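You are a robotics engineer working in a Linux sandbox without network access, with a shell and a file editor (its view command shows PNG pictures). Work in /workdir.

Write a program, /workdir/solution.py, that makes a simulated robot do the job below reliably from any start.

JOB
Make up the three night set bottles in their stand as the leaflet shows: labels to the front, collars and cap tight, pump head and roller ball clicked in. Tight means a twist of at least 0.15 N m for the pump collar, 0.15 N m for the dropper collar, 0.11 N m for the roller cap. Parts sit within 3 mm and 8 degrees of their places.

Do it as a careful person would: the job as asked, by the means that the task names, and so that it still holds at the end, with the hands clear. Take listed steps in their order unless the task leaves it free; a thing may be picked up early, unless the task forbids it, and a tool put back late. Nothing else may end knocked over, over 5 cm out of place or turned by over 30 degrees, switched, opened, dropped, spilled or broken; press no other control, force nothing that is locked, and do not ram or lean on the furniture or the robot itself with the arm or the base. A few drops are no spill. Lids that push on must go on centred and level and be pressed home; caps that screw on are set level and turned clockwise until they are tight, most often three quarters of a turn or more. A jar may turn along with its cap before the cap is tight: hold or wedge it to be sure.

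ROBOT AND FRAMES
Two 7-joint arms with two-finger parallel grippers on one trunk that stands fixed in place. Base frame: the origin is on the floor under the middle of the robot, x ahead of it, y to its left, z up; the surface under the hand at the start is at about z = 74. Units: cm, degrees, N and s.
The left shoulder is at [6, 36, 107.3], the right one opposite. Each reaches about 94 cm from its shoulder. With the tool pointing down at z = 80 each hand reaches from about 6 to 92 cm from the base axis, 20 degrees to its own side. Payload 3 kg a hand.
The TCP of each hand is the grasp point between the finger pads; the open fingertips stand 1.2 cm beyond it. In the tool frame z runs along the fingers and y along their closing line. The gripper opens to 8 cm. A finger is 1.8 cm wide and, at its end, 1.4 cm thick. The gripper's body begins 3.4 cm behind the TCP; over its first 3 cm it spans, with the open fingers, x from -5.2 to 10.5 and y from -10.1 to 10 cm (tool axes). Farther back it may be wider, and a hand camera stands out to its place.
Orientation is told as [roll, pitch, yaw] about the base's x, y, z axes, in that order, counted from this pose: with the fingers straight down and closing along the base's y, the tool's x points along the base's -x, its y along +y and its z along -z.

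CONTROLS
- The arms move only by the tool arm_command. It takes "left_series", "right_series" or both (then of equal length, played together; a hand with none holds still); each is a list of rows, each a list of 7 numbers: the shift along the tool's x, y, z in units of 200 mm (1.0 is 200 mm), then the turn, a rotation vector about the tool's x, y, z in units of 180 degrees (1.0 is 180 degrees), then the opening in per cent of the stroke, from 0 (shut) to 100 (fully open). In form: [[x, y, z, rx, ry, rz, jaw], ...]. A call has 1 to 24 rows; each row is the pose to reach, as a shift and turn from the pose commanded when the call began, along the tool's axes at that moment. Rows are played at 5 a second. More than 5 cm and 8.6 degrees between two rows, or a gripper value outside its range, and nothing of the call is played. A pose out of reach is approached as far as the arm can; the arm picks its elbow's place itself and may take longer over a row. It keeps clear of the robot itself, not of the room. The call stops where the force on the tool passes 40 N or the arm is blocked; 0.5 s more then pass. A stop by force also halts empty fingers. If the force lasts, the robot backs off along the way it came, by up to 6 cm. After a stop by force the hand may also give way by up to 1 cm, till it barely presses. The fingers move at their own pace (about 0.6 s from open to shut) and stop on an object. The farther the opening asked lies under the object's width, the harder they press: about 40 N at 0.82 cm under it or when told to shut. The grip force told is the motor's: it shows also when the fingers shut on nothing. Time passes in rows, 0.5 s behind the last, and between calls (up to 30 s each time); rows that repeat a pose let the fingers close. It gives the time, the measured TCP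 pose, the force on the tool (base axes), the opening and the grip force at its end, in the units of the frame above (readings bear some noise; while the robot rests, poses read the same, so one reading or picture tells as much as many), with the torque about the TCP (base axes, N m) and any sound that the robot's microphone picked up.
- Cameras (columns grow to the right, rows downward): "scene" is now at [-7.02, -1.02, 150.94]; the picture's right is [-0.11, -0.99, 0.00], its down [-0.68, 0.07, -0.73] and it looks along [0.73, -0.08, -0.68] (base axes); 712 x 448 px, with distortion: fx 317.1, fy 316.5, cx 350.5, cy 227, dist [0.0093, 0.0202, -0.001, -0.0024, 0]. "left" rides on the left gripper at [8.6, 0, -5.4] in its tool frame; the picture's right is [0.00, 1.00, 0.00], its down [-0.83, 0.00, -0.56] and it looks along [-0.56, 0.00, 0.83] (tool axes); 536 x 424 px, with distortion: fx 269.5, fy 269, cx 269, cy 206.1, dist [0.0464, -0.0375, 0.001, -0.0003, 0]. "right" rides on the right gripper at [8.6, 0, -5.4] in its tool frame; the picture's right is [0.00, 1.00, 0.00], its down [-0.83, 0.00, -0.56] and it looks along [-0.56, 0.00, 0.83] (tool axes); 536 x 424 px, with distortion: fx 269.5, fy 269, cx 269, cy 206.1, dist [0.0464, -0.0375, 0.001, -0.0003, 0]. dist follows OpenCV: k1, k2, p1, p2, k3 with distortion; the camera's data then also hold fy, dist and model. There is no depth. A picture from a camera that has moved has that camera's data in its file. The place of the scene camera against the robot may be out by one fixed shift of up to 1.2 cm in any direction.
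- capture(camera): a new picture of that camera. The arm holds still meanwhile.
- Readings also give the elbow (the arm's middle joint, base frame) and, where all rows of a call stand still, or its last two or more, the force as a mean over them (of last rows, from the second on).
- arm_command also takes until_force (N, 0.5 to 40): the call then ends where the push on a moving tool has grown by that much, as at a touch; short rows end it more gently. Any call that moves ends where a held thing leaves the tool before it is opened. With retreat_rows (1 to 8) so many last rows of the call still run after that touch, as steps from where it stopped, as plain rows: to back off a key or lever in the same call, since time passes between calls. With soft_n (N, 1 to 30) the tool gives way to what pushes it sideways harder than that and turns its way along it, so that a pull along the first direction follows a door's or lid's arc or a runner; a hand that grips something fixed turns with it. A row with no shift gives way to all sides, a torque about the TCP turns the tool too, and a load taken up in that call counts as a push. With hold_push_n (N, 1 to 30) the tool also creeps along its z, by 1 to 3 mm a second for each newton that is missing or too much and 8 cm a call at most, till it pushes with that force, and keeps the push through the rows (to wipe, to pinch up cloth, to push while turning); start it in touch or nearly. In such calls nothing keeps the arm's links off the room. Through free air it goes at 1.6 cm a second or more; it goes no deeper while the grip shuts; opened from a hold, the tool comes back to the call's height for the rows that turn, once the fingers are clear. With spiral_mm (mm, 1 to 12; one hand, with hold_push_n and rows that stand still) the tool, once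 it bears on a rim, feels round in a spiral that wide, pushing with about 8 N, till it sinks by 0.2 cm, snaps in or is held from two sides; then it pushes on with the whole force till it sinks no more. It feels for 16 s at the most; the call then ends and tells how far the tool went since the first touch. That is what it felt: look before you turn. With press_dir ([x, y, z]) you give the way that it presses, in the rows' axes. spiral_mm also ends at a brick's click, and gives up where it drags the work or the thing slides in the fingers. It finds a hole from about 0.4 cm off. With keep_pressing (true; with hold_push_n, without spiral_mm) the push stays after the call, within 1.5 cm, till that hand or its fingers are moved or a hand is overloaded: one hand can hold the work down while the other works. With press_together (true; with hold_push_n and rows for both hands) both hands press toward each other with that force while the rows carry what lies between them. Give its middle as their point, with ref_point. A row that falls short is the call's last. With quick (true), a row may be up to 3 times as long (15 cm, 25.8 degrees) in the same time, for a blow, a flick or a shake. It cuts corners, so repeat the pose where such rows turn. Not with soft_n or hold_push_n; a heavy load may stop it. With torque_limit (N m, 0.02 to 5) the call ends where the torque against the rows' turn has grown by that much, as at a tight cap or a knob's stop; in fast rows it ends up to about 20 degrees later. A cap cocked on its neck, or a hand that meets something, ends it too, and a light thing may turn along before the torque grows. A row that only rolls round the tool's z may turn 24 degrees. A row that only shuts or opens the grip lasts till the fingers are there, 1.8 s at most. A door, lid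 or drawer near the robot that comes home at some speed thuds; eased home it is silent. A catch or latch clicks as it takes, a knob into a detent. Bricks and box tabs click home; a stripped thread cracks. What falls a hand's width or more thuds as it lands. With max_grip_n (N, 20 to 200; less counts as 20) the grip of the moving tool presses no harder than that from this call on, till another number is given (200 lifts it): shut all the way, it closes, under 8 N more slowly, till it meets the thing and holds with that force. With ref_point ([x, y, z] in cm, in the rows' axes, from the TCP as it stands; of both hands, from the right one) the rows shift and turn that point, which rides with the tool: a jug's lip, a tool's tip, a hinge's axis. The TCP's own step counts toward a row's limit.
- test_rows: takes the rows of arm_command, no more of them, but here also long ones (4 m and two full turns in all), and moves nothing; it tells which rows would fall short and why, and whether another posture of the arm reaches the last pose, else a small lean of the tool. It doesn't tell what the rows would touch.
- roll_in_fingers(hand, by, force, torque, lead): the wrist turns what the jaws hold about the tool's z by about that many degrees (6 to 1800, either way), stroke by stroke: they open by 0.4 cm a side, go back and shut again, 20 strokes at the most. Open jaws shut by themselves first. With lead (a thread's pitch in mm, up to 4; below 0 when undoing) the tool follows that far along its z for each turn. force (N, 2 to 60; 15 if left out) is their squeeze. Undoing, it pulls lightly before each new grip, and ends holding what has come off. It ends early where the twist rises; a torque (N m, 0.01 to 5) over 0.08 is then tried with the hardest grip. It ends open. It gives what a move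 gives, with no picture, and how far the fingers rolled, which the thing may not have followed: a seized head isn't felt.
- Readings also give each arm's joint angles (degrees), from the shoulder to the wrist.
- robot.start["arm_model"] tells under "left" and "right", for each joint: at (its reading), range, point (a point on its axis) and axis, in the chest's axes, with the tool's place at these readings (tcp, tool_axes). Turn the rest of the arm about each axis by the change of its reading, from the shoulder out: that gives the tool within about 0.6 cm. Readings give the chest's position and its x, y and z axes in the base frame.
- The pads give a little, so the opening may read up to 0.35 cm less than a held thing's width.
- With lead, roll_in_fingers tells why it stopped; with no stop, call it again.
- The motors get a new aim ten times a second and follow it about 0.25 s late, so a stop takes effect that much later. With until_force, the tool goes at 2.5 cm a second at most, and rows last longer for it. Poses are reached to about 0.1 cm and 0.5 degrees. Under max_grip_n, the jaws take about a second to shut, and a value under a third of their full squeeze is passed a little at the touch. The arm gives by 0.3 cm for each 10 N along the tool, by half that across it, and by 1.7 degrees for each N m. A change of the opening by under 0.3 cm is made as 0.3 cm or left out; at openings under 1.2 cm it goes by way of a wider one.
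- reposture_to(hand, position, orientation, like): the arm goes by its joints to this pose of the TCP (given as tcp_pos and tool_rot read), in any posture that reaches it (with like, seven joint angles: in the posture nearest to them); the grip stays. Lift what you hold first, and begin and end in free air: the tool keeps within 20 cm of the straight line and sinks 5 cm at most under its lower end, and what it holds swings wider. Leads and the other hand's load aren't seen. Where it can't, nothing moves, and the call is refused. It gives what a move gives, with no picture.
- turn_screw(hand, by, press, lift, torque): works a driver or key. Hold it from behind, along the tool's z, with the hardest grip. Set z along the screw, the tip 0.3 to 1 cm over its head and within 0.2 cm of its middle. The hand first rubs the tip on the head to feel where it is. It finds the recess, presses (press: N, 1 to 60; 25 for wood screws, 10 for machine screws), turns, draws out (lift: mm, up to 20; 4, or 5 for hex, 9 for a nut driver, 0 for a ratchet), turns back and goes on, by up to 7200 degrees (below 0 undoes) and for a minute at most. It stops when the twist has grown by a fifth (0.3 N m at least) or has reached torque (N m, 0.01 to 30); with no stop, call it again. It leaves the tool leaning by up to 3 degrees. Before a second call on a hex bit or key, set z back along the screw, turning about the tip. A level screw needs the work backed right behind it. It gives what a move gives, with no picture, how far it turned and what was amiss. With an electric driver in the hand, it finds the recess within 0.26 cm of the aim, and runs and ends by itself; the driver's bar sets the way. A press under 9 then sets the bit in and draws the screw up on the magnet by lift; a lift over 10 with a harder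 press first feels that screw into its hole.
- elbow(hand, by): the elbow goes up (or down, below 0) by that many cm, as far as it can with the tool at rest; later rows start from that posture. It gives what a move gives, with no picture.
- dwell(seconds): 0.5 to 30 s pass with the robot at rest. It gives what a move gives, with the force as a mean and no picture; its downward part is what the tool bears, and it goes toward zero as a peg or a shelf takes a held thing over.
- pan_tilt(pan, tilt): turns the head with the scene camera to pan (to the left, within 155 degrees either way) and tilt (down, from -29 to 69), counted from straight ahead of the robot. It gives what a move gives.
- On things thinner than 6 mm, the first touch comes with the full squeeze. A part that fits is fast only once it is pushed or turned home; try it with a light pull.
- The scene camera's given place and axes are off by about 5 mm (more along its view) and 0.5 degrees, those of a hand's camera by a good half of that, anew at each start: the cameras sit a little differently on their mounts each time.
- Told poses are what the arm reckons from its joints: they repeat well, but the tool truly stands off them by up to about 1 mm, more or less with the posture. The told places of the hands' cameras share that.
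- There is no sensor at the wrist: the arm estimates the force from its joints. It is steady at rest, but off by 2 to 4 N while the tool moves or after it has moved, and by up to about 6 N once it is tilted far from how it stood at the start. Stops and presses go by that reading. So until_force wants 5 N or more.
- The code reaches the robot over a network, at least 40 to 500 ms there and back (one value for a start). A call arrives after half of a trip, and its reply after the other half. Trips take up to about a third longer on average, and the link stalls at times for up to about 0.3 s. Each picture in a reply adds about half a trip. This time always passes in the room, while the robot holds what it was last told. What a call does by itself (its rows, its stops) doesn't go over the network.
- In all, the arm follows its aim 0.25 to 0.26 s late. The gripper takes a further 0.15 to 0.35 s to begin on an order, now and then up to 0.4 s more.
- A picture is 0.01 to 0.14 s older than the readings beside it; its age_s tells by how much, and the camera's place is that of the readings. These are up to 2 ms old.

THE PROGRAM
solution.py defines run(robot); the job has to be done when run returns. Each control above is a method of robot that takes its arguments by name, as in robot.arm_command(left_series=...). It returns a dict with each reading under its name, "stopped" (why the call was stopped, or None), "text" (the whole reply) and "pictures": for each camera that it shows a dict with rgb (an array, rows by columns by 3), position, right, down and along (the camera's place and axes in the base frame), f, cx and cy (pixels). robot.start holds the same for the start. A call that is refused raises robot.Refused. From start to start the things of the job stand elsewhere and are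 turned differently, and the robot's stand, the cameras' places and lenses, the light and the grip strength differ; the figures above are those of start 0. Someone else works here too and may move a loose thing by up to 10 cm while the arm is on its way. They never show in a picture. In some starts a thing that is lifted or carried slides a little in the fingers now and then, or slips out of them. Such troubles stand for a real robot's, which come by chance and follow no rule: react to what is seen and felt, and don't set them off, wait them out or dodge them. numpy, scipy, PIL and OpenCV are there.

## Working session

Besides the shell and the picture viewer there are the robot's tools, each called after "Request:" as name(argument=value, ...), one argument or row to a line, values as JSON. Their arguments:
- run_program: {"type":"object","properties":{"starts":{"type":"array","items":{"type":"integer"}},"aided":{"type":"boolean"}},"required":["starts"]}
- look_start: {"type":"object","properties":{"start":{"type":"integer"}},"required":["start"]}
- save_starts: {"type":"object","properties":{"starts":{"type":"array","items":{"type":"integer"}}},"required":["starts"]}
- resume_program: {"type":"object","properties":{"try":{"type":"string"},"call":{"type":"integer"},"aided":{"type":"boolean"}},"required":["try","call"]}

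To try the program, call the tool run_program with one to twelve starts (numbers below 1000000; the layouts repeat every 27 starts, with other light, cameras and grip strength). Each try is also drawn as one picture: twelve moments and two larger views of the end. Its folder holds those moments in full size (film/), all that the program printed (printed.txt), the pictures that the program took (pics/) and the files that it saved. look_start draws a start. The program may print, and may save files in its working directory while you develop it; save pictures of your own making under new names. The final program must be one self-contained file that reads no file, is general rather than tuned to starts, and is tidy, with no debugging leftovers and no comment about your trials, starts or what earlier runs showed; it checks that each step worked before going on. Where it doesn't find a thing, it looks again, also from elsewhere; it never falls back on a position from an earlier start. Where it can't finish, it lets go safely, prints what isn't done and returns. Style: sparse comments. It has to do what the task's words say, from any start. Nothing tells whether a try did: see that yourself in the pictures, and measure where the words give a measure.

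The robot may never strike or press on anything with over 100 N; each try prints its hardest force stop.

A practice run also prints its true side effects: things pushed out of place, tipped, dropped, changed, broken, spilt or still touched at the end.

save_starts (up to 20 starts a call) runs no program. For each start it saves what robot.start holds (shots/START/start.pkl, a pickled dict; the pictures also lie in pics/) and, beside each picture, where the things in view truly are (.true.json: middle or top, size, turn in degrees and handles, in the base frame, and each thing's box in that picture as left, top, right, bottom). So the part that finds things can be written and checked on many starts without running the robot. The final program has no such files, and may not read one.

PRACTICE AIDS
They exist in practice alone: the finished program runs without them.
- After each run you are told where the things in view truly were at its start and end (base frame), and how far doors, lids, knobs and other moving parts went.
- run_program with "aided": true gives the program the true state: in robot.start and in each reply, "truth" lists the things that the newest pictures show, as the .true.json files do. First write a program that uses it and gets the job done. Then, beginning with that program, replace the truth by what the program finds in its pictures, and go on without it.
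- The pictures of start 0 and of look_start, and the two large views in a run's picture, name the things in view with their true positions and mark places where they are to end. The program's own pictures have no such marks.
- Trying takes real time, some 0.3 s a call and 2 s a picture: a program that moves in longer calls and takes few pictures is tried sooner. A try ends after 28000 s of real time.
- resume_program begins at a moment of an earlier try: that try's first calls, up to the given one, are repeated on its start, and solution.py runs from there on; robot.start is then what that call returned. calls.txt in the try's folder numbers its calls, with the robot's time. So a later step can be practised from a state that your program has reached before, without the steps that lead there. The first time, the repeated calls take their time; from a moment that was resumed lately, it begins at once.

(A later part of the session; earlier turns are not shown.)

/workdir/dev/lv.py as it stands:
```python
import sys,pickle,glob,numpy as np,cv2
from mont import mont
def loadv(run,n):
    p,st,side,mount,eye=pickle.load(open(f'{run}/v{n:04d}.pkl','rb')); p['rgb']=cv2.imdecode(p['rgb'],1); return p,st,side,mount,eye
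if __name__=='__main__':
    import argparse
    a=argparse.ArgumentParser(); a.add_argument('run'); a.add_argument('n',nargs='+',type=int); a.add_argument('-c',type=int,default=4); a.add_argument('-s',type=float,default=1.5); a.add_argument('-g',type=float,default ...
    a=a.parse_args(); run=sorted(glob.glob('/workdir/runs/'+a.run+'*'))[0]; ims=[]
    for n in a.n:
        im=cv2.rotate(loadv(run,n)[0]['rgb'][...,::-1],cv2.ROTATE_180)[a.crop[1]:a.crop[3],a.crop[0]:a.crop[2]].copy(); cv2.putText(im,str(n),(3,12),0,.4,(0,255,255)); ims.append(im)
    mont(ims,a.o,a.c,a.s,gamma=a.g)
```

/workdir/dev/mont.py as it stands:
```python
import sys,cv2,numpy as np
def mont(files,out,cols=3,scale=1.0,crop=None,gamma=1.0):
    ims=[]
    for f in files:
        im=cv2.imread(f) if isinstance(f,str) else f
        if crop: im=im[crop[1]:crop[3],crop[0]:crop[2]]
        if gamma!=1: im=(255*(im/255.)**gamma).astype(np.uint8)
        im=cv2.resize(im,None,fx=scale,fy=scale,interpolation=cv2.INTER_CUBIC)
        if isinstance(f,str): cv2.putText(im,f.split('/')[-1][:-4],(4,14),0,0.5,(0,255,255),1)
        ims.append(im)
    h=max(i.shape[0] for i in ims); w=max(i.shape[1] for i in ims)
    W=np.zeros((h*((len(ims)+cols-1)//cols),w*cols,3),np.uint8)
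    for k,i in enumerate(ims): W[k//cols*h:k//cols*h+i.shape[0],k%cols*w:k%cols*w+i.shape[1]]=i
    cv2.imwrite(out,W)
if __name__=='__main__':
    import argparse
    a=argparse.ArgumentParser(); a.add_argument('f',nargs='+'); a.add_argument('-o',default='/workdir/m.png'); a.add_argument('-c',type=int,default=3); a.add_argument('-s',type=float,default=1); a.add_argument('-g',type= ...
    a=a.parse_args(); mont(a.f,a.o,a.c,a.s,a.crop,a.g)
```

```bash
cd /workdir/dev; python3 lv.py 089_start77 202 204 208 210 -c 4 -s .75 --crop 0 0 536 424; sed -n 1,15p shapes.py | cut -c1-200; sed -n 33,140p shapes.py | cut -c1-190; cat find.py; cd ..; n=$(grep -n '== fit_part pump head' runs/089_start70/log.txt | head -1 | cut -d: -f1); sed -n "$((n+12)),$((n+29))p" runs/089_start70/log.txt | cut -c1-150 | sed "s/stopped in row.*/STOP/; s/ arm_/ /" | grep -v 'capture'
```

```text
STAND_TOP, STAND_HALF, POCKET_FLOOR, TRAY_HALF, TRAY_FLOOR = 2.8, (10.0, 3.8), 0.8, (13.5, 8.0), 0.4
# pocket's place along the stand, half width, shoulder, neck radius, bore radius, height, label (half width, foot, top)
BOTTLES = {"lotion bottle": (-6.4, 1.9, 8.6, 1.2, 0.72, 10.0, (1.52, 2.37, 7.21)),
           "serum bottle": (0.0, 1.6, 6.6, 0.89, 0.57, 8.0, (1.22, 2.39, 6.03)),
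           "eye gel bottle": (6.0, 1.3, 5.8, 0.79, 0.52, 7.2, (0.92, 2.37, 5.23))}
# outer radius, height, radius of the hole
CAPS = {"pump collar": (1.6, 1.75, 0.62), "dropper collar": (1.3, 1.8, 0.62), "roller cap": (1.2, 3.15, 0)}
# parts that stand in a holder: its height over the table and its radius
HOLDERS = {"pump stem": (8.4, 0.95), "pipette": (6.6, 0.8), "roller ball": (1.4, 0.95)}
ROUND = (*CAPS, *HOLDERS)
# In the leaflet's order: what each part goes on and how high it sits there, how far over that seat it meets it and
# a light touch may leave it, and the height, width and force of the grip on it.
Part = namedtuple("Part", "base seat entry rest grip width force")


def make_stand():
    s = Shape()
    hx, hy = STAND_HALF
    s.loop(rectangle(-hx + 0.02, hx - 0.02, -hy, hy, STAND_TOP), step=0.4)
    s.loop(front_rectangle(4.52, -hy, 0.89, 2.31), step=0.4)
    s.boxes.append((np.array([-hx, -hy, 0]), np.array([hx, hy, STAND_TOP])))
    for at, half, *_ in BOTTLES.values():
        pocket = half + 0.045
        s.loop(rectangle(at - pocket, at + pocket, -pocket, pocket, STAND_TOP))
    along = np.linspace(-9.2, 9.2, 7)
    s.spot("white", [(x, y, STAND_TOP) for x in along for y in (-2.9, 2.9)] + [(x, 0, STAND_TOP) for x in (-9.2, -3, 3, 8.7)])
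    s.spot("white", [(x, y, STAND_TOP) for x in along for y in (-6, 6)] + [(x, y, STAND_TOP) for x in (-12, 12) for y in (-2, 0, 2)], -1)
    return s


def make_tray():
    s = Shape()
    hx, hy = TRAY_HALF
    for k in (1, -1):
        s.line((1 - hx, k * (hy - 0.15), 1.2), (hx - 1, k * (hy - 0.15), 1.2), 0.15, 0.6)
        s.line((k * (hx - 0.15), 1 - hy, 1.2), (k * (hx - 0.15), hy - 1, 1.2), 0.15, 0.6)
    for margin, weight in ((-0.9, 1), (0.9, -1)):
        x, y = hx + margin, hy + margin
        s.spot("teal", [(t * x, k * y, 1) for t in np.linspace(-0.85, 0.85, 7) for k in (1, -1)]
               + [(k * x, t * y, 1) for t in np.linspace(-0.75, 0.75, 5) for k in (1, -1)], weight)
    return s


def make_bottle(half, shoulder, neck, bore, height, label, paint):
    s = Shape()
    s.block((-half + 0.015, -half + 0.015, 0), (half - 0.015, half - 0.015, shoulder), 0.25)
    s.rod(neck, shoulder, height - 0.04, rims=(False, True))
    s.ring(bore, height - 0.04)
    s.loop(front_rectangle(label[0], -half - 0.005, *label[1:]))
    s.spot(paint, np.vstack([circle(half - 0.25, shoulder), circle(neck - 0.15, height - 0.1), circle(half - 0.4, 0.5)]))
    s.spot(paint, circle(half * 1.4 + 1.3, shoulder), -0.5)
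    return s


def make_shapes():
    """The things as the leaflet draws them: z up, the front along -y. Inserts count from their seating face."""
    shapes = {"stand": make_stand(), "tray": make_tray()}
    for (name, sizes), paint in zip(BOTTLES.items(), ("pink", "brown", "green")):
        shapes[name] = make_bottle(*sizes[1:], paint)
    for (name, (radius, height, hole)), paint in zip(CAPS.items(), ("gold", "white", "silver")):
        s = shapes[name] = Shape()
        s.rod(radius, 0, height)
        s.spot(paint, circle((radius + hole) / 2, height, 12) if hole else np.vstack([circle(0.3, height, 6), circle(0.95, height)]))
        s.spot(paint, circle(radius + 1.0, height, 12), -0.7)
        if hole:
            s.ring(hole, height)
    s = shapes["pump stem"] = Shape()
    s.rod(1.14, 0, 0.2)
    s.rod(0.6, 0.2, 1.4, rims=(False, True))
    s.rod(0.28, 1.4, 2.6, rims=(False, True))
    s.rod(0.55, -3.0, 0, rims=(False, False))
    s.rod(0.17, -7.8, -3.5, rims=(False, False))
    s.spot("white", np.vstack([circle(0.85, 0.2), np.outer((0.6, 1.0, 1.4, 1.9, 2.3), UP)]))
    s.spot("white", circle(2.4, 0.8), -0.7)
    s = shapes["pipette"] = Shape()
    s.rod(0.83, 0, 0.12, rims=(True, False))
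    s.rod(0.59, 0.12, 2.6, rims=(False, False))
    s.ring(0.001, 2.6, 0.59, n=8)
    s.rod(0.3, -5.2, 0, rims=(False, False))
    s.spot("black", np.vstack([circle(0.3, z, 4) for z in (0.4, 1.2, 2.0, 2.7)]))
    s.spot("black", circle(2.2, 1.6), -0.7)
    s = shapes["roller ball"] = Shape()
    s.rod(0.755, 0, 0.88)
    s.ring(0.45, 0.88)
    s.rod(0.52, -0.8, 0, rims=(True, False))
    s.spot("silver", np.vstack([circle(0.55, 0.8), [(0, 0, 1.1)]]))
    s.spot("silver", circle(1.2, 0.8, 12), -1)
    s = shapes["pump head"] = Shape()
    s.rod(0.9, 0, 1.72)
    s.block((-0.35, -2.39, 1.15), (0.35, -0.8, 1.7), 0.08, 0.15)
    s.spot("crimson", circle(0.6, 1.6), 0.7)
    s.spot("crimson", [(0, y, 1.5) for y in (-1.3, -1.7, -2.1)], 0.3)
    for name, (height, radius) in HOLDERS.items():
        s = shapes[name + " holder"] = Shape()
        s.rod(radius, -height, -0.02)
    s = shapes["pad"] = Shape()
    for x, z, end in ((0.87, 0.85, 1.3), (0.87, -0.65, 0.83), (-0.87, -0.65, 0.83)):
        s.line((x, 0.25, z), (x, end, z), step=0.1)
    s.line((0.87, 0.93, -0.55), (0.87, 0.93, 0.75), step=0.1)
    s.line((0.87, 1.415, -0.45), (0.87, 1.415, 0.75), step=0.1)
    s = shapes["finger"] = Shape()
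    s.boxes = list(FINGER_BOXES)
    return shapes


SHAPES = make_shapes()


def fit(body, views, shift, tilt=0.0, spin=0.0, others=(), frame=np.eye(3), pivot=(0, 0, 0), reaches=(3, 2, 2, 1.5)):
    """Refines a body's pose; shift (cm) and tilt, spin (degrees) are the doubts along and about the frame's axes."""
    point, axes = body.world(pivot), body.axes.copy()

    def place(x):
        body.axes = turn(frame @ x[3:]) @ axes
        body.pos = point + frame @ x[:3] - body.axes @ pivot

    spread = np.maximum(np.r_[np.broadcast_to(shift, 3), np.broadcast_to(tilt, 2), spin], 1e-4)
    return adjust(place, spread, [(view, body) for view in views], others, reaches)[1]


def likely_places(shape, views, centre, radius, step, yaws, count):
    """The best few upright poses by paint alone, within radius of centre and at its height."""
    shifts = grid((radius, radius, 0), step)
    shifts = shifts[np.linalg.norm(shifts, axis=1) <= radius]
    scores = np.array([np.mean([view.paint_score(Body(shape, centre, about_z(yaw)), shifts) for view in views], 0) for yaw in yaws])
    best, places = scores.max(0), []
    for _ in range(count):
        k = best.argmax()
        if best[k] < 0.15:
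            break
        places.append(Body(shape, centre + shifts[k], about_z(yaws[scores[:, k].argmax()])))
        best[np.linalg.norm(shifts - shifts[k], axis=1) < max(1.2, 8 * step - 2)] = 0
    return places


def likeness(body, views, others=()):
    """How well both the paint and the edges of a body match the views, from 0 to about 0.7."""
    here = np.zeros((1, 3))
    paint = np.mean([view.paint_score(body, here) for view in views])
    return float(max(paint, 0) * scores_at([(view, body) for view in views], here, 1.0, others)[0])


def turn_label_right(name, body, views):
    """Takes as a bottle's front the side that shows most white and lines of print; a side not seen counts as unsure."""
    _, half, *_, (width, foot, top) = BOTTLES[name]
    x, z = np.meshgrid(np.linspace(-0.55, 0.55, 15) * width, np.linspace(foot + 0.3, top - 0.2, 32))
    sides = [body.moved(spin=90 * k) for k in range(4)]
    evidence = []
    for side in sides:
        points, total, weight = side.world(np.dstack([x, np.full_like(x, -half), z])), 0.0, 0.05
        for view in views:
            pixels = view.project(points)
            if view.inside(pixels).all():
                facing = max(-unit(view.eye - points.mean((0, 1))) @ side.axes[:, 1] - 0.1, 0)
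                lines = np.log(view.sample(view.tone, pixels).mean((1, 2)))
                lines -= np.polyval(np.polyfit(z[:, 0], lines, 3), z[:, 0])
                total += facing * (0.5 * view.sample(view.paint("white"), pixels).mean() + 30 * lines.std() - 0.15)
                weight += facing
        evidence.append(total / weight)
    body.axes = sides[int(np.argmax(evidence))].axes


def holder_of(name, body):
    return [Body(SHAPES[name + " holder"], body.pos, np.eye(3))] if name in HOLDERS else []


def refine(name, body, views, span=0.6, others=()):
    """Sets an upright body onto the edges nearby; returns the share of its edges that match."""
    others = [*others, *holder_of(name, body)]
    snap(body, views, (span, span, 0), span / 6, spins(0, 1) if name in ROUND else spins(9 * span, 3 * span), others)
    return fit(body, views, (0.3, 0.3, 0.05), 0, 0 if name in ROUND else 3, others)


def locate(name, views, centre, radius, floor, taken=()):
    """The upright thing that matches best within radius of centre, off the places taken, and its likeness."""
    shape, best = SHAPES[name], (None, 0.0)
    big = name in ("stand", "tray")
    rise = HOLDERS[name][0] - TRAY_FLOOR if name in HOLDERS else 0
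    yaws = np.arange(0, 180, 5) if big else np.arange(0, 360, 30) if name == "pump head" else [0]
    middle = np.r_[centre[:2], floor(centre) + rise]
    for body in likely_places(shape, views, middle, radius, 0.6 if big else 0.3, yaws, 1 if big else 5):
        if any(np.linalg.norm(body.pos[:2] - place[:2]) < 1.9 for place in taken):
            continue
        body.pos[2] = floor(body.pos) + rise
        if name in BOTTLES:
            snap(body, views, (0.6, 0.6, 0), 0.2, spins(45, 6))
            turn_label_right(name, body, views)
        if name == "pump head":
            snap(body, views, (0.45, 0.45, 0), 0.15, spins(30, 6))
        for trial in [body] + [Body(shape, body.pos, about_z(body.yaw + 180))] * (name == "stand"):
            refine(name, trial, views, 1.2 if big else 0.6)
            score = likeness(trial, views, holder_of(name, trial))
            if score > best[1]:
                best = trial, score
    return best
[483]   714s l 22  p[69.51 23.44 78.72] r[0.2, 0.2, -109.0] F[0.4, 0.5, -0.3] Tz0.0 g3.21/0.0
[484] -- still_there pump head True fit[0.73]
[485]   715s l 4 {'until_force': 10} p[69.62 23.42 76.13] r[0.2, 0.1, -107.9] F[-0.3, 0.5, 0.6] Tz0.01 g3.21/0.1
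[486]   716s l 2  p[69.55 23.4  75.84] r[0.2, 0.1, -107.9] F[-0.3, 0.9, -0.1] Tz0.12 g3.21/0.1
[487]   718s l 4 {'max_grip_n': 40} p[69.54 23.4  75.83] r[-0.1, 0.0, -107.9] F[-0.6, 1.1, -0.1] Tz0.03 g1.72/29.8
[488]   719s l 1  p[69.5  23.44 76.84] r[-0.1, 0.1, -108.0] F[-0.4, 0.5, -0.5] Tz-0.16 g1.72/30.1
[488] -- pick pump head left yaw -108 pitch 0 gap 1.72
[489]   721s l 4  p[69.48 23.41 85.87] r[-0.2, 0.0, -107.9] F[1.4, -0.7, 0.4] Tz-0.02 g1.7/30.2
[490]   724s l 12  p[69.87  7.73 91.84] r[0.0, 0.0, -176.8] F[0.6, 0.1, 0.3] Tz0.0 g1.7/29.7
[491] -- check_load pump head None [69.91  7.73 90.41] e[-0.02 -0.02  0.01] eyaw 13.8 tilt 0.1/0 fit[0.39]
[491] -- still_there stand True fit[0.83]
[492]   725s l 4  p[69.86  7.63 89.33] r[0.0, 0.0, -176.8] F[0.9, -0.5, 0.2] Tz0.13 g1.7/29.8
[493]   726s l 2  p[69.99  7.66 89.17] r[0.0, 0.0, -176.8] F[1.0, -0.3, 0.5] Tz0.1 g1.7/29.6
[494]   727s l 2  p[69.83  7.79 89.06] r[0.0, 0.0, -176.8] F[1.1, -1.1, 0.5] Tz0.15 g1.7/30.0
[495]   728s l 2  p[69.94  7.6  89.1 ] r[0.0, 0.0, -176.8] F[1.6, -0.7, 0.3] Tz0.1 g1.7/29.3
[496]   729s l 2  p[69.91  7.64 89.12] r[0.0, 0.0, -176.8] F[1.2, -0.4, 0.6] Tz0.09 g1.7/30.1
```

View /workdir/m.png

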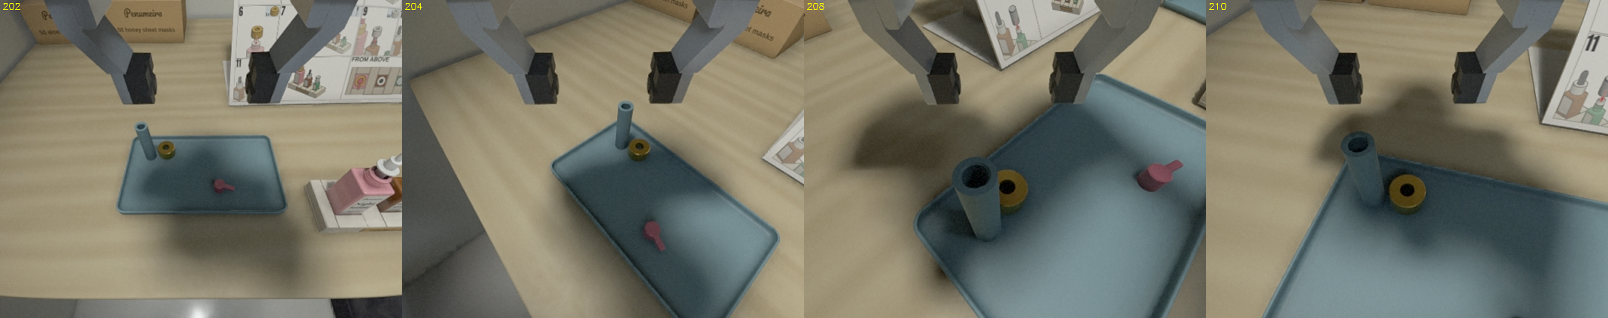

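```bash
cd /workdir; wc -l dev/{core,shapes,arm,calib,find,bench,job,dbg}.py; cat dev/mk.sh
```

```text
  345 dev/core.py
  137 dev/shapes.py
  197 dev/arm.py
   48 dev/calib.py
   77 dev/find.py
  288 dev/bench.py
  411 dev/job.py
  100 dev/dbg.py
 1603 total
#!/bin/bash
cd /workdir/dev; ./build.sh core.py shapes.py arm.py calib.py find.py bench.py job.py "$@"
```

```bash
cd /workdir; cat dev/job.py
```

```text
# the height of the grip over a cap's seat while turning
TURNING = {"pump collar": 2.0, "dropper collar": 2.5, "roller cap": 2.6}
# how far a thread turns, how high a loose cap or stem stands, and the twist that counts as tight, with a margin
THREAD, LOOSE, TIGHT = 900, 0.9, 0.32
CLICKING = ("pump head", "roller ball")


class Job(Bench):
    def __init__(self, robot):
        super().__init__(robot)
        self.taken_from, self.clicked, self.turned = None, set(), 0

    def attempt(self, step, *arguments):
        for tries_left in reversed(range(6)):
            try:
                return step(*arguments)
            except Trouble as trouble:
                print(trouble)
                self.let_go()
                if not tries_left:
                    raise

    def let_go(self):
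        """Puts a held thing back where it came from, and lifts the hands off the work."""
        for arm in self.arms:
            try:
                arm.ease()
                if arm.hold:
                    self.lift(arm)
                    self.put_down(arm, self.taken_from)
            except Trouble as trouble:
                print(trouble)
            self.release(arm)

    def choose_arm(self, name, goal):
        pos = self.things[name].pos
        arm = max(self.arms, key=lambda arm: (self.plan_grip(arm, name, goal)[0] > -0.4, arm.reach(pos)))
        self.give_way_to(arm)
        return arm

    def close_on(self, arm, name, pos, axes):
        part, body = PARTS[name], self.things[name]
        arm.opening = part.width + 1.4
        self.travel(arm, np.r_[pos[:2], body.pos[2] + body.shape.bounds[1, 2] + 2.6], axes)
        if not self.still_there(name, [arm.look()]):
            raise Trouble(f"the {name} has moved")
        arm.move(pos + 0.3 * UP, axes, 1.0, until_force=10)
        arm.settle(pos, axes, within=0.05)
        arm.grip(part.force)
        if not -0.4 < arm.gap - part.width < 0.2:
            raise Trouble(f"the grip missed the {name}")
        arm.hold = Hold(name, body, arm.pos, arm.axes)

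    def pick(self, arm, name, goal):
        ease, pos, axes = self.plan_grip(arm, name, goal)
        if ease < -0.8:
            raise Trouble(f"the {name} is out of reach")
        self.close_on(arm, name, pos, axes)
        self.taken_from = arm.load
        self.lift(arm)

    def lift(self, arm):
        arm.move(arm.pos + UP * (1 + length_below(arm.hold.name)), step=1.5)

    def check_load(self, arm, view):
        """Notes it if the held thing has slid down in the fingers."""
        body = arm.load
        snap(body, [view], (0, 0, (-1.8, 0.3)), 0.06)
        fit(body, [view], (0.02, 0.02, 0.2))
        slide = arm.load.pos[2] - body.pos[2]
        if slide > 0.18:
            arm.hold = Hold(arm.hold.name, arm.load.moved(-slide * UP), arm.pos, arm.axes)

    def hover(self, arm, goal):
        """Brings the held thing over its goal; returns the view from there."""
        rise = PARTS[arm.hold.name].entry + 3
        goal = self.best_turn(arm, arm.hold, goal, rise)[1]
        self.travel(arm, *arm.hold.tool_pose(goal.moved(rise * UP)))
        view = arm.look()
        self.check_load(arm, view)
        return view

    def lower(self, arm, goal, rest):
        """Sets the held thing down on its goal, feeling round for the way in where it catches."""
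        name = arm.hold.name
        if name in ROUND:
            goal = goal.moved(spin=arm.load.yaw - goal.yaw)
        height, tip = PARTS[name].entry, -length_below(name)
        for k in range(14):
            pos, axes = arm.hold.tool_pose(goal)
            start = pos + about_z(137.5 * k) @ (0.055 * math.sqrt(k), 0, height + 0.25)
            arm.move(start + 0.25 * UP, axes, 1.0)
            arm.settle(start, axes, arm.hold.offset + arm.hold.axes @ (tip * UP))
            arm.touch_down(pos[2], 14 if name == "pump head" else 6)
            if arm.pos[2] - pos[2] > rest + 0.25:
                self.check_load(arm, arm.look())
            if name in BOTTLES and arm.load.pos[2] - goal.pos[2] > rest + 0.25:
                arm.stay(2, hold_push_n=8, spiral_mm=3, press_dir=list(-arm.axes[2]))
                arm.ease()
                arm.touch_down(arm.hold.tool_pose(goal)[0][2])
            height = arm.load.pos[2] - goal.pos[2]
            if height < rest + 0.25:
                return
        raise Trouble(f"the {name} doesn't go in")

    def release(self, arm):
        """Opens a little, and rises clear of what was between the fingers."""
        if arm.hold:
            name, load = arm.hold.name, arm.load
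            if name == "stand":
                self.follow(name, Body(load.shape, np.r_[load.pos[:2], arm.level], about_z(load.yaw)))
            else:
                self.things[name] = load
        if arm.opening == 0:
            arm.ease()
            arm.open(arm.gap + 1.0)
            arm.shift(3 * UP)

    def put_down(self, arm, goal):
        self.hover(arm, goal)
        self.lower(arm, goal, 0.35)
        self.release(arm)

    def bring_stand_near(self):
        """Moves the empty stand if the arms can't work on it upright where it is."""
        if self.reach_round(self.stand) > 2.5 and abs(wrap(self.stand.yaw + 90)) < 30:
            return
        arm = self.choose_arm("stand", self.stand)
        self.find_stand(arm)
        goal = self.place_for_stand(self.see(arm, self.stand.pos - (10, 0, 0), 34, 0))
        if goal is None:
            raise Trouble("there is no free place for the stand")
        arm = self.choose_arm("stand", goal)
        self.inspect(arm, "serum bottle")
        goal.pos[2] = arm.level
        self.pick(arm, "stand", goal)
        self.put_down(arm, goal)
        self.find_stand(arm)
        if apart(self.stand.pos, goal.pos) > 1.5:
            raise Trouble("the stand isn't where it was to go")

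    def fit_part(self, name):
        if name not in self.things:
            self.search(name)
        arm = self.choose_arm(name, self.place_of(name))
        if name not in self.mounted:
            self.mount(arm, name)
        elif name in CLICKING and name not in self.clicked:
            self.press_again(arm, name)
        if name in CLICKING and name not in self.clicked:
            raise Trouble(f"the {name} doesn't click in")
        self.check_seat(arm, name, LOOSE * (name in (*CAPS, "pump stem")))
        if name == "pump collar" and not self.turned:
            self.start_thread(arm)
        if name in CAPS:
            self.screw(arm, name)
        if name == "pump collar":
            self.things["pump stem"] = self.place_of("pump stem")

    def mount(self, arm, name):
        if name not in HOLDERS and self.plan_grip(arm, name, self.place_of(name))[0] < 0.2:
            spot = self.free_spot(arm, name)
            self.measure(arm, name)
            self.pick(arm, name, spot)
            self.put_down(arm, spot)
        self.inspect(arm, name)
        self.measure(arm, name)
        self.pick(arm, name, self.place_of(name))
        if not self.still_there("stand", [self.hover(arm, self.place_of(name))]):
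            self.inspect(arm, name)
            self.hover(arm, self.place_of(name))
        arm.sounds = ""
        self.lower(arm, self.place_of(name), PARTS[name].rest)
        if name in CLICKING:
            self.click_in(arm, name)
        self.release(arm)
        self.mounted.append(name)
        self.turned = 0

    def click_in(self, arm, name):
        for force in (22, 30, 38, 40):
            if "snap" not in arm.sounds:
                arm.shift(-2.4 * UP, 0.1, until_force=force)
                arm.ease()
        if "snap" in arm.sounds:
            self.clicked.add(name)

    def press_again(self, arm, name):
        """Takes a fresh, higher grip on a part that sits loose in its place, and presses it home."""
        self.check_seat(arm, name, PARTS[name].rest)
        _, pos, axes = self.plan_grip(arm, name, self.things[name])
        self.close_on(arm, name, pos + 0.1 * UP, axes)
        self.click_in(arm, name)
        self.release(arm)

    def sits(self, arm, name, proud=0.0):
        """Looks whether a part sits in its place, level and the right way round."""
        views, place = self.inspect(arm, name), self.seat_of(name)
        body = self.things[name] = place.moved()
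        snap(body, views, (0.2, 0.2, (-0.3, 2.4)), 0.1, spins(0 if name in ROUND else 9, 3), self.assembly)
        share = fit(body, views, 0.1, 2, 0 if name in ROUND else 3, self.assembly)
        if name in BOTTLES:
            turn_label_right(name, body, views)
        if (share < 0.3 or apart(body.pos, place.pos) > 0.45 or body.pos[2] - place.pos[2] > proud + 0.6 or body.tilt > 8
                or name not in ROUND and abs(wrap(body.yaw - place.yaw)) > 8):
            return False
        if not proud:
            body.pos[2], body.axes = place.pos[2], about_z(body.yaw)
        return True

    def check_seat(self, arm, name, proud):
        """Levels a cap that sits askew; any other loose part that isn't in place is to be fitted anew."""
        if self.sits(arm, name, proud):
            return
        if name in CAPS:
            self.level_cap(arm, name)
            if self.sits(arm, name, proud):
                return
        if name not in self.clicked and not (name in CAPS and self.turned):
            self.mounted.remove(name)
        raise Trouble(f"the {name} doesn't sit right")

    def over_neck(self, arm, height):
        """The tool's pose so high over the lotion bottle's mouth, closing along the stand."""
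        mouth = np.r_[self.things["lotion bottle"].world((0, 0, 10))[:2], arm.level + POCKET_FLOOR + 10]
        return mouth + height * UP, tool_axes(self.stand.yaw + 90)

    def go_over_neck(self, arm):
        pos, axes = self.over_neck(arm, 4.3)
        if arm.opening > 2 or apart(arm.pos, pos) > 1:
            self.travel(arm, pos + 2 * UP, axes)
        arm.opening = 1.9
        arm.move(pos, axes, 2.0)

    def see_collar(self, arm):
        """Centres the lotion bottle's place by a look, and gives the height at which its collar seems to rest, if it shows."""
        self.go_over_neck(arm)
        views, bottle, along = [arm.look()], self.things["lotion bottle"], self.stand.axes[:, 0]
        seen = bottle.moved()
        if fit(seen, views, (0.1, 0.03, 0.03), 0, 1, [body for body in self.assembly if body is not bottle], self.stand.axes) < 0.3:
            return None
        bottle.pos += along * ((seen.pos - bottle.pos) @ along)
        collar = self.things["pump collar"] = self.seat_of("pump collar").moved(LOOSE * UP)
        snap(collar, views, (0.1, 0.1, (-0.45, 0.55)), 0.05, others=self.assembly)
        return collar.pos[2] if fit(collar, views, 0.1, 3, 0, self.assembly) > 0.3 else None

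    def feel_collar(self, arm):
        """The height of the pump collar, felt with a fingertip either side of the stem."""
        self.go_over_neck(arm)
        pos, axes = self.over_neck(arm, 3.5)
        arm.settle(pos, axes, within=0.06)
        arm.touch_down(pos[2] - 1.5)
        arm.stay(6)
        height = arm.pos[2]
        arm.shift(0.5 * UP)
        return height

    def let_slip_in(self, arm, height, spin):
        """Lifts the stem a little, turns it and lets it slide home; leaves it be if the bottle comes along, and tells so."""
        arm.settle(*self.over_neck(arm, 2.95), within=0.04)
        arm.grip(20)
        if not -0.25 < arm.gap - PARTS["pump stem"].width < 0.1:
            raise Trouble("the grip missed the pump stem")
        top, axes, bottle = arm.pos + height * UP, about_z(spin) @ arm.axes, self.things["lotion bottle"]
        arm.shift(1.4 * UP, 0.5)
        seen = bottle.moved()
        snap(seen, [arm.look()], (0.1, 0.1, (-0.3, 1.7)), 0.05, others=[self.stand])
        held = seen.pos[2] - bottle.pos[2] > 0.7
        if held:
            arm.shift(-1.4 * UP, 0.3)
        else:
            arm.move(top, axes)
            arm.settle(top, axes, within=0.035)
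        arm.open(1.9)
        return held

    def start_thread(self, arm):
        """The stem is too snug for a push to bring the collar to its thread; sliding in freely, it gets there in time.

        A touch wedges the stem askew, so the collar is felt only when it looks lower than usual."""
        name, seen, held = "pump collar", [], False
        self.stroke(arm, name, 90, 0.5)
        felt = [self.feel_collar(arm)]
        for k in range(70):
            height, loose = self.see_collar(arm), np.median(felt)
            if height is None:
                self.check_seat(arm, name, LOOSE)
            else:
                seen.append(height)
            if held or height is None or height < np.median(seen) - 0.06:
                felt.append(self.feel_collar(arm))
                if held or felt[-1] < loose - 0.08:
                    angle = self.stroke(arm, name, 120, 0.8)[0]
                    if self.feel_collar(arm) < loose - 0.15 or held:
                        self.turned = max(angle, 1)
                        return
            held = self.let_slip_in(arm, 2.4 + 0.37 * k % 0.8, 11 + 3 * math.sin(2.4 * k))
        raise Trouble("the pump collar doesn't find its thread")

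    def level_cap(self, arm, name):
        """Squeezes a cap lightly from two sides and sets it down again."""
        pos, gap = self.seat_of(name).pos + (TURNING[name] + 0.65) * UP, PARTS[name].width + 1.8
        first, last = self.sweep(arm, name, pos, gap)
        for yaw in (first, max(first - 90, last)):
            arm.opening = gap
            self.travel(arm, pos + 4.5 * UP, tool_axes(yaw))
            arm.move(pos, tool_axes(yaw), 1.0, until_force=10)
            arm.grip(20)
            arm.touch_down(pos[2] - 0.5)
            self.release(arm)

    def sweep(self, arm, name, pos, gap):
        """The yaws between which the hand can turn a cap without meeting the other bottles."""
        obstacles, yaws = self.obstacles(arm, at=pos), arm.middle_yaw(pos) + np.arange(-135, 136, 5)
        rooms = np.array([obstacles.room(pos, tool_axes(yaw), gap) for yaw in yaws])
        for least in (0.25, 0.1):
            free = max(np.split(yaws, np.flatnonzero(rooms < least)), key=len)[2:-1]
            if len(free) > 8:
                free = sorted(free, key=abs)[:31]
                return max(free), min(free)
        raise Trouble(f"there is no room to turn the {name}")

    def stroke(self, arm, name, most, limit, press=11):
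        """Turns a cap clockwise, bearing down so that the stand stays; gives the angle, and whether the twist ended it."""
        pos, gap = self.seat_of(name).pos + TURNING[name] * UP, PARTS[name].width + 1.0
        first, last = self.sweep(arm, name, pos, gap)
        arm.opening = gap
        if arm.pos[2] > pos[2] + 1 or apart(arm.pos, pos) > 0.5:
            self.travel(arm, pos + 4.5 * UP, tool_axes(first))
            arm.move(pos + 0.3 * UP, tool_axes(first), 1.0, until_force=10)
        else:
            arm.roll(arm.yaw - first, 20)
        arm.settle(pos, tool_axes(first), within=0.04)
        arm.grip(33)
        if arm.gap < PARTS[name].width - 0.4:
            self.lose(name)
        if not -0.4 < arm.gap - PARTS[name].width < 0.2:
            raise Trouble(f"the grip missed the {name}")
        arm.shift(-press / 16 * UP, 0.3)
        stopped = arm.roll(min(most, first - last), 7 if most > 70 else 3, torque_limit=limit)["stopped"]
        angle = first - arm.yaw
        arm.ease()
        arm.open(gap)
        return angle, bool(stopped)

    def seat_of(self, name):
        """A part's final pose, counted from its bottle: the pump stem stands proud till its collar draws it down."""
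        if PARTS[name].base == "pump stem":
            return Body(SHAPES[name], self.place_of("pump stem").pos + PARTS[name].seat * UP, self.stand.axes)
        return self.place_of(name)

    def turn_home(self, arm, name):
        """Turns a cap, slowly near the thread's end, and tells whether it came to stop the hand twice running."""
        stops = 0
        while stops < 2 and self.turned < 1.5 * THREAD:
            far = THREAD - 40 - self.turned
            angle, stopped = self.stroke(arm, name, 70 if stops or far < 70 else min(far, 150), TIGHT)
            self.turned += angle
            stops = stops * (angle < 25) + 1 if stopped else 0
            if stops < 2 and not self.still_there("stand", [arm.look()]):
                self.inspect(arm, name)
        return stops > 1

    def screw(self, arm, name):
        """Tightens a cap and looks that it is down; a thread that is stiff at its start gets more force."""
        for _ in range(4):
            stopped = self.turn_home(arm, name)
            self.check_seat(arm, name, LOOSE)
            if self.things[name].pos[2] - self.seat_of(name).pos[2] < (0.55 if stopped and self.turned > 0.7 * THREAD else 0.3):
                return
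            if not stopped:
                break
            self.turned += self.stroke(arm, name, 25, 1.0, 18)[0]
        self.turned = 0
        raise Trouble(f"the {name} doesn't screw down")

    def true_nozzle(self):
        """The stem goes on settling under its tight collar and takes the head along; this turns it to the front again."""
        name = "pump head"
        arm = self.choose_arm(name, self.place_of(name))
        for _ in range(4):
            self.sits(arm, name)
            askew = wrap(self.things[name].yaw - self.stand.yaw)
            if abs(askew) < 3:
                return
            self.close_on(arm, name, *self.plan_grip(arm, name, self.things[name])[1:])
            arm.hold = None
            arm.roll(askew, 1.5)
            self.release(arm)
        raise Trouble("the nozzle doesn't stay to the front")


def run(robot):
    job = Job(robot)
    open_parts = list(PARTS)[1:]
    try:
        job.attempt(job.survey)
        job.attempt(job.bring_stand_near)
        while open_parts:
            job.attempt(job.fit_part, open_parts[0])
            open_parts.pop(0)
        job.attempt(job.true_nozzle)
    except Trouble:
        print("Not done:", ", ".join(open_parts) or "turning the nozzle to the front")
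    for arm in job.arms:
        try:
            job.park(arm)
        except Trouble as trouble:
            print(trouble)
```

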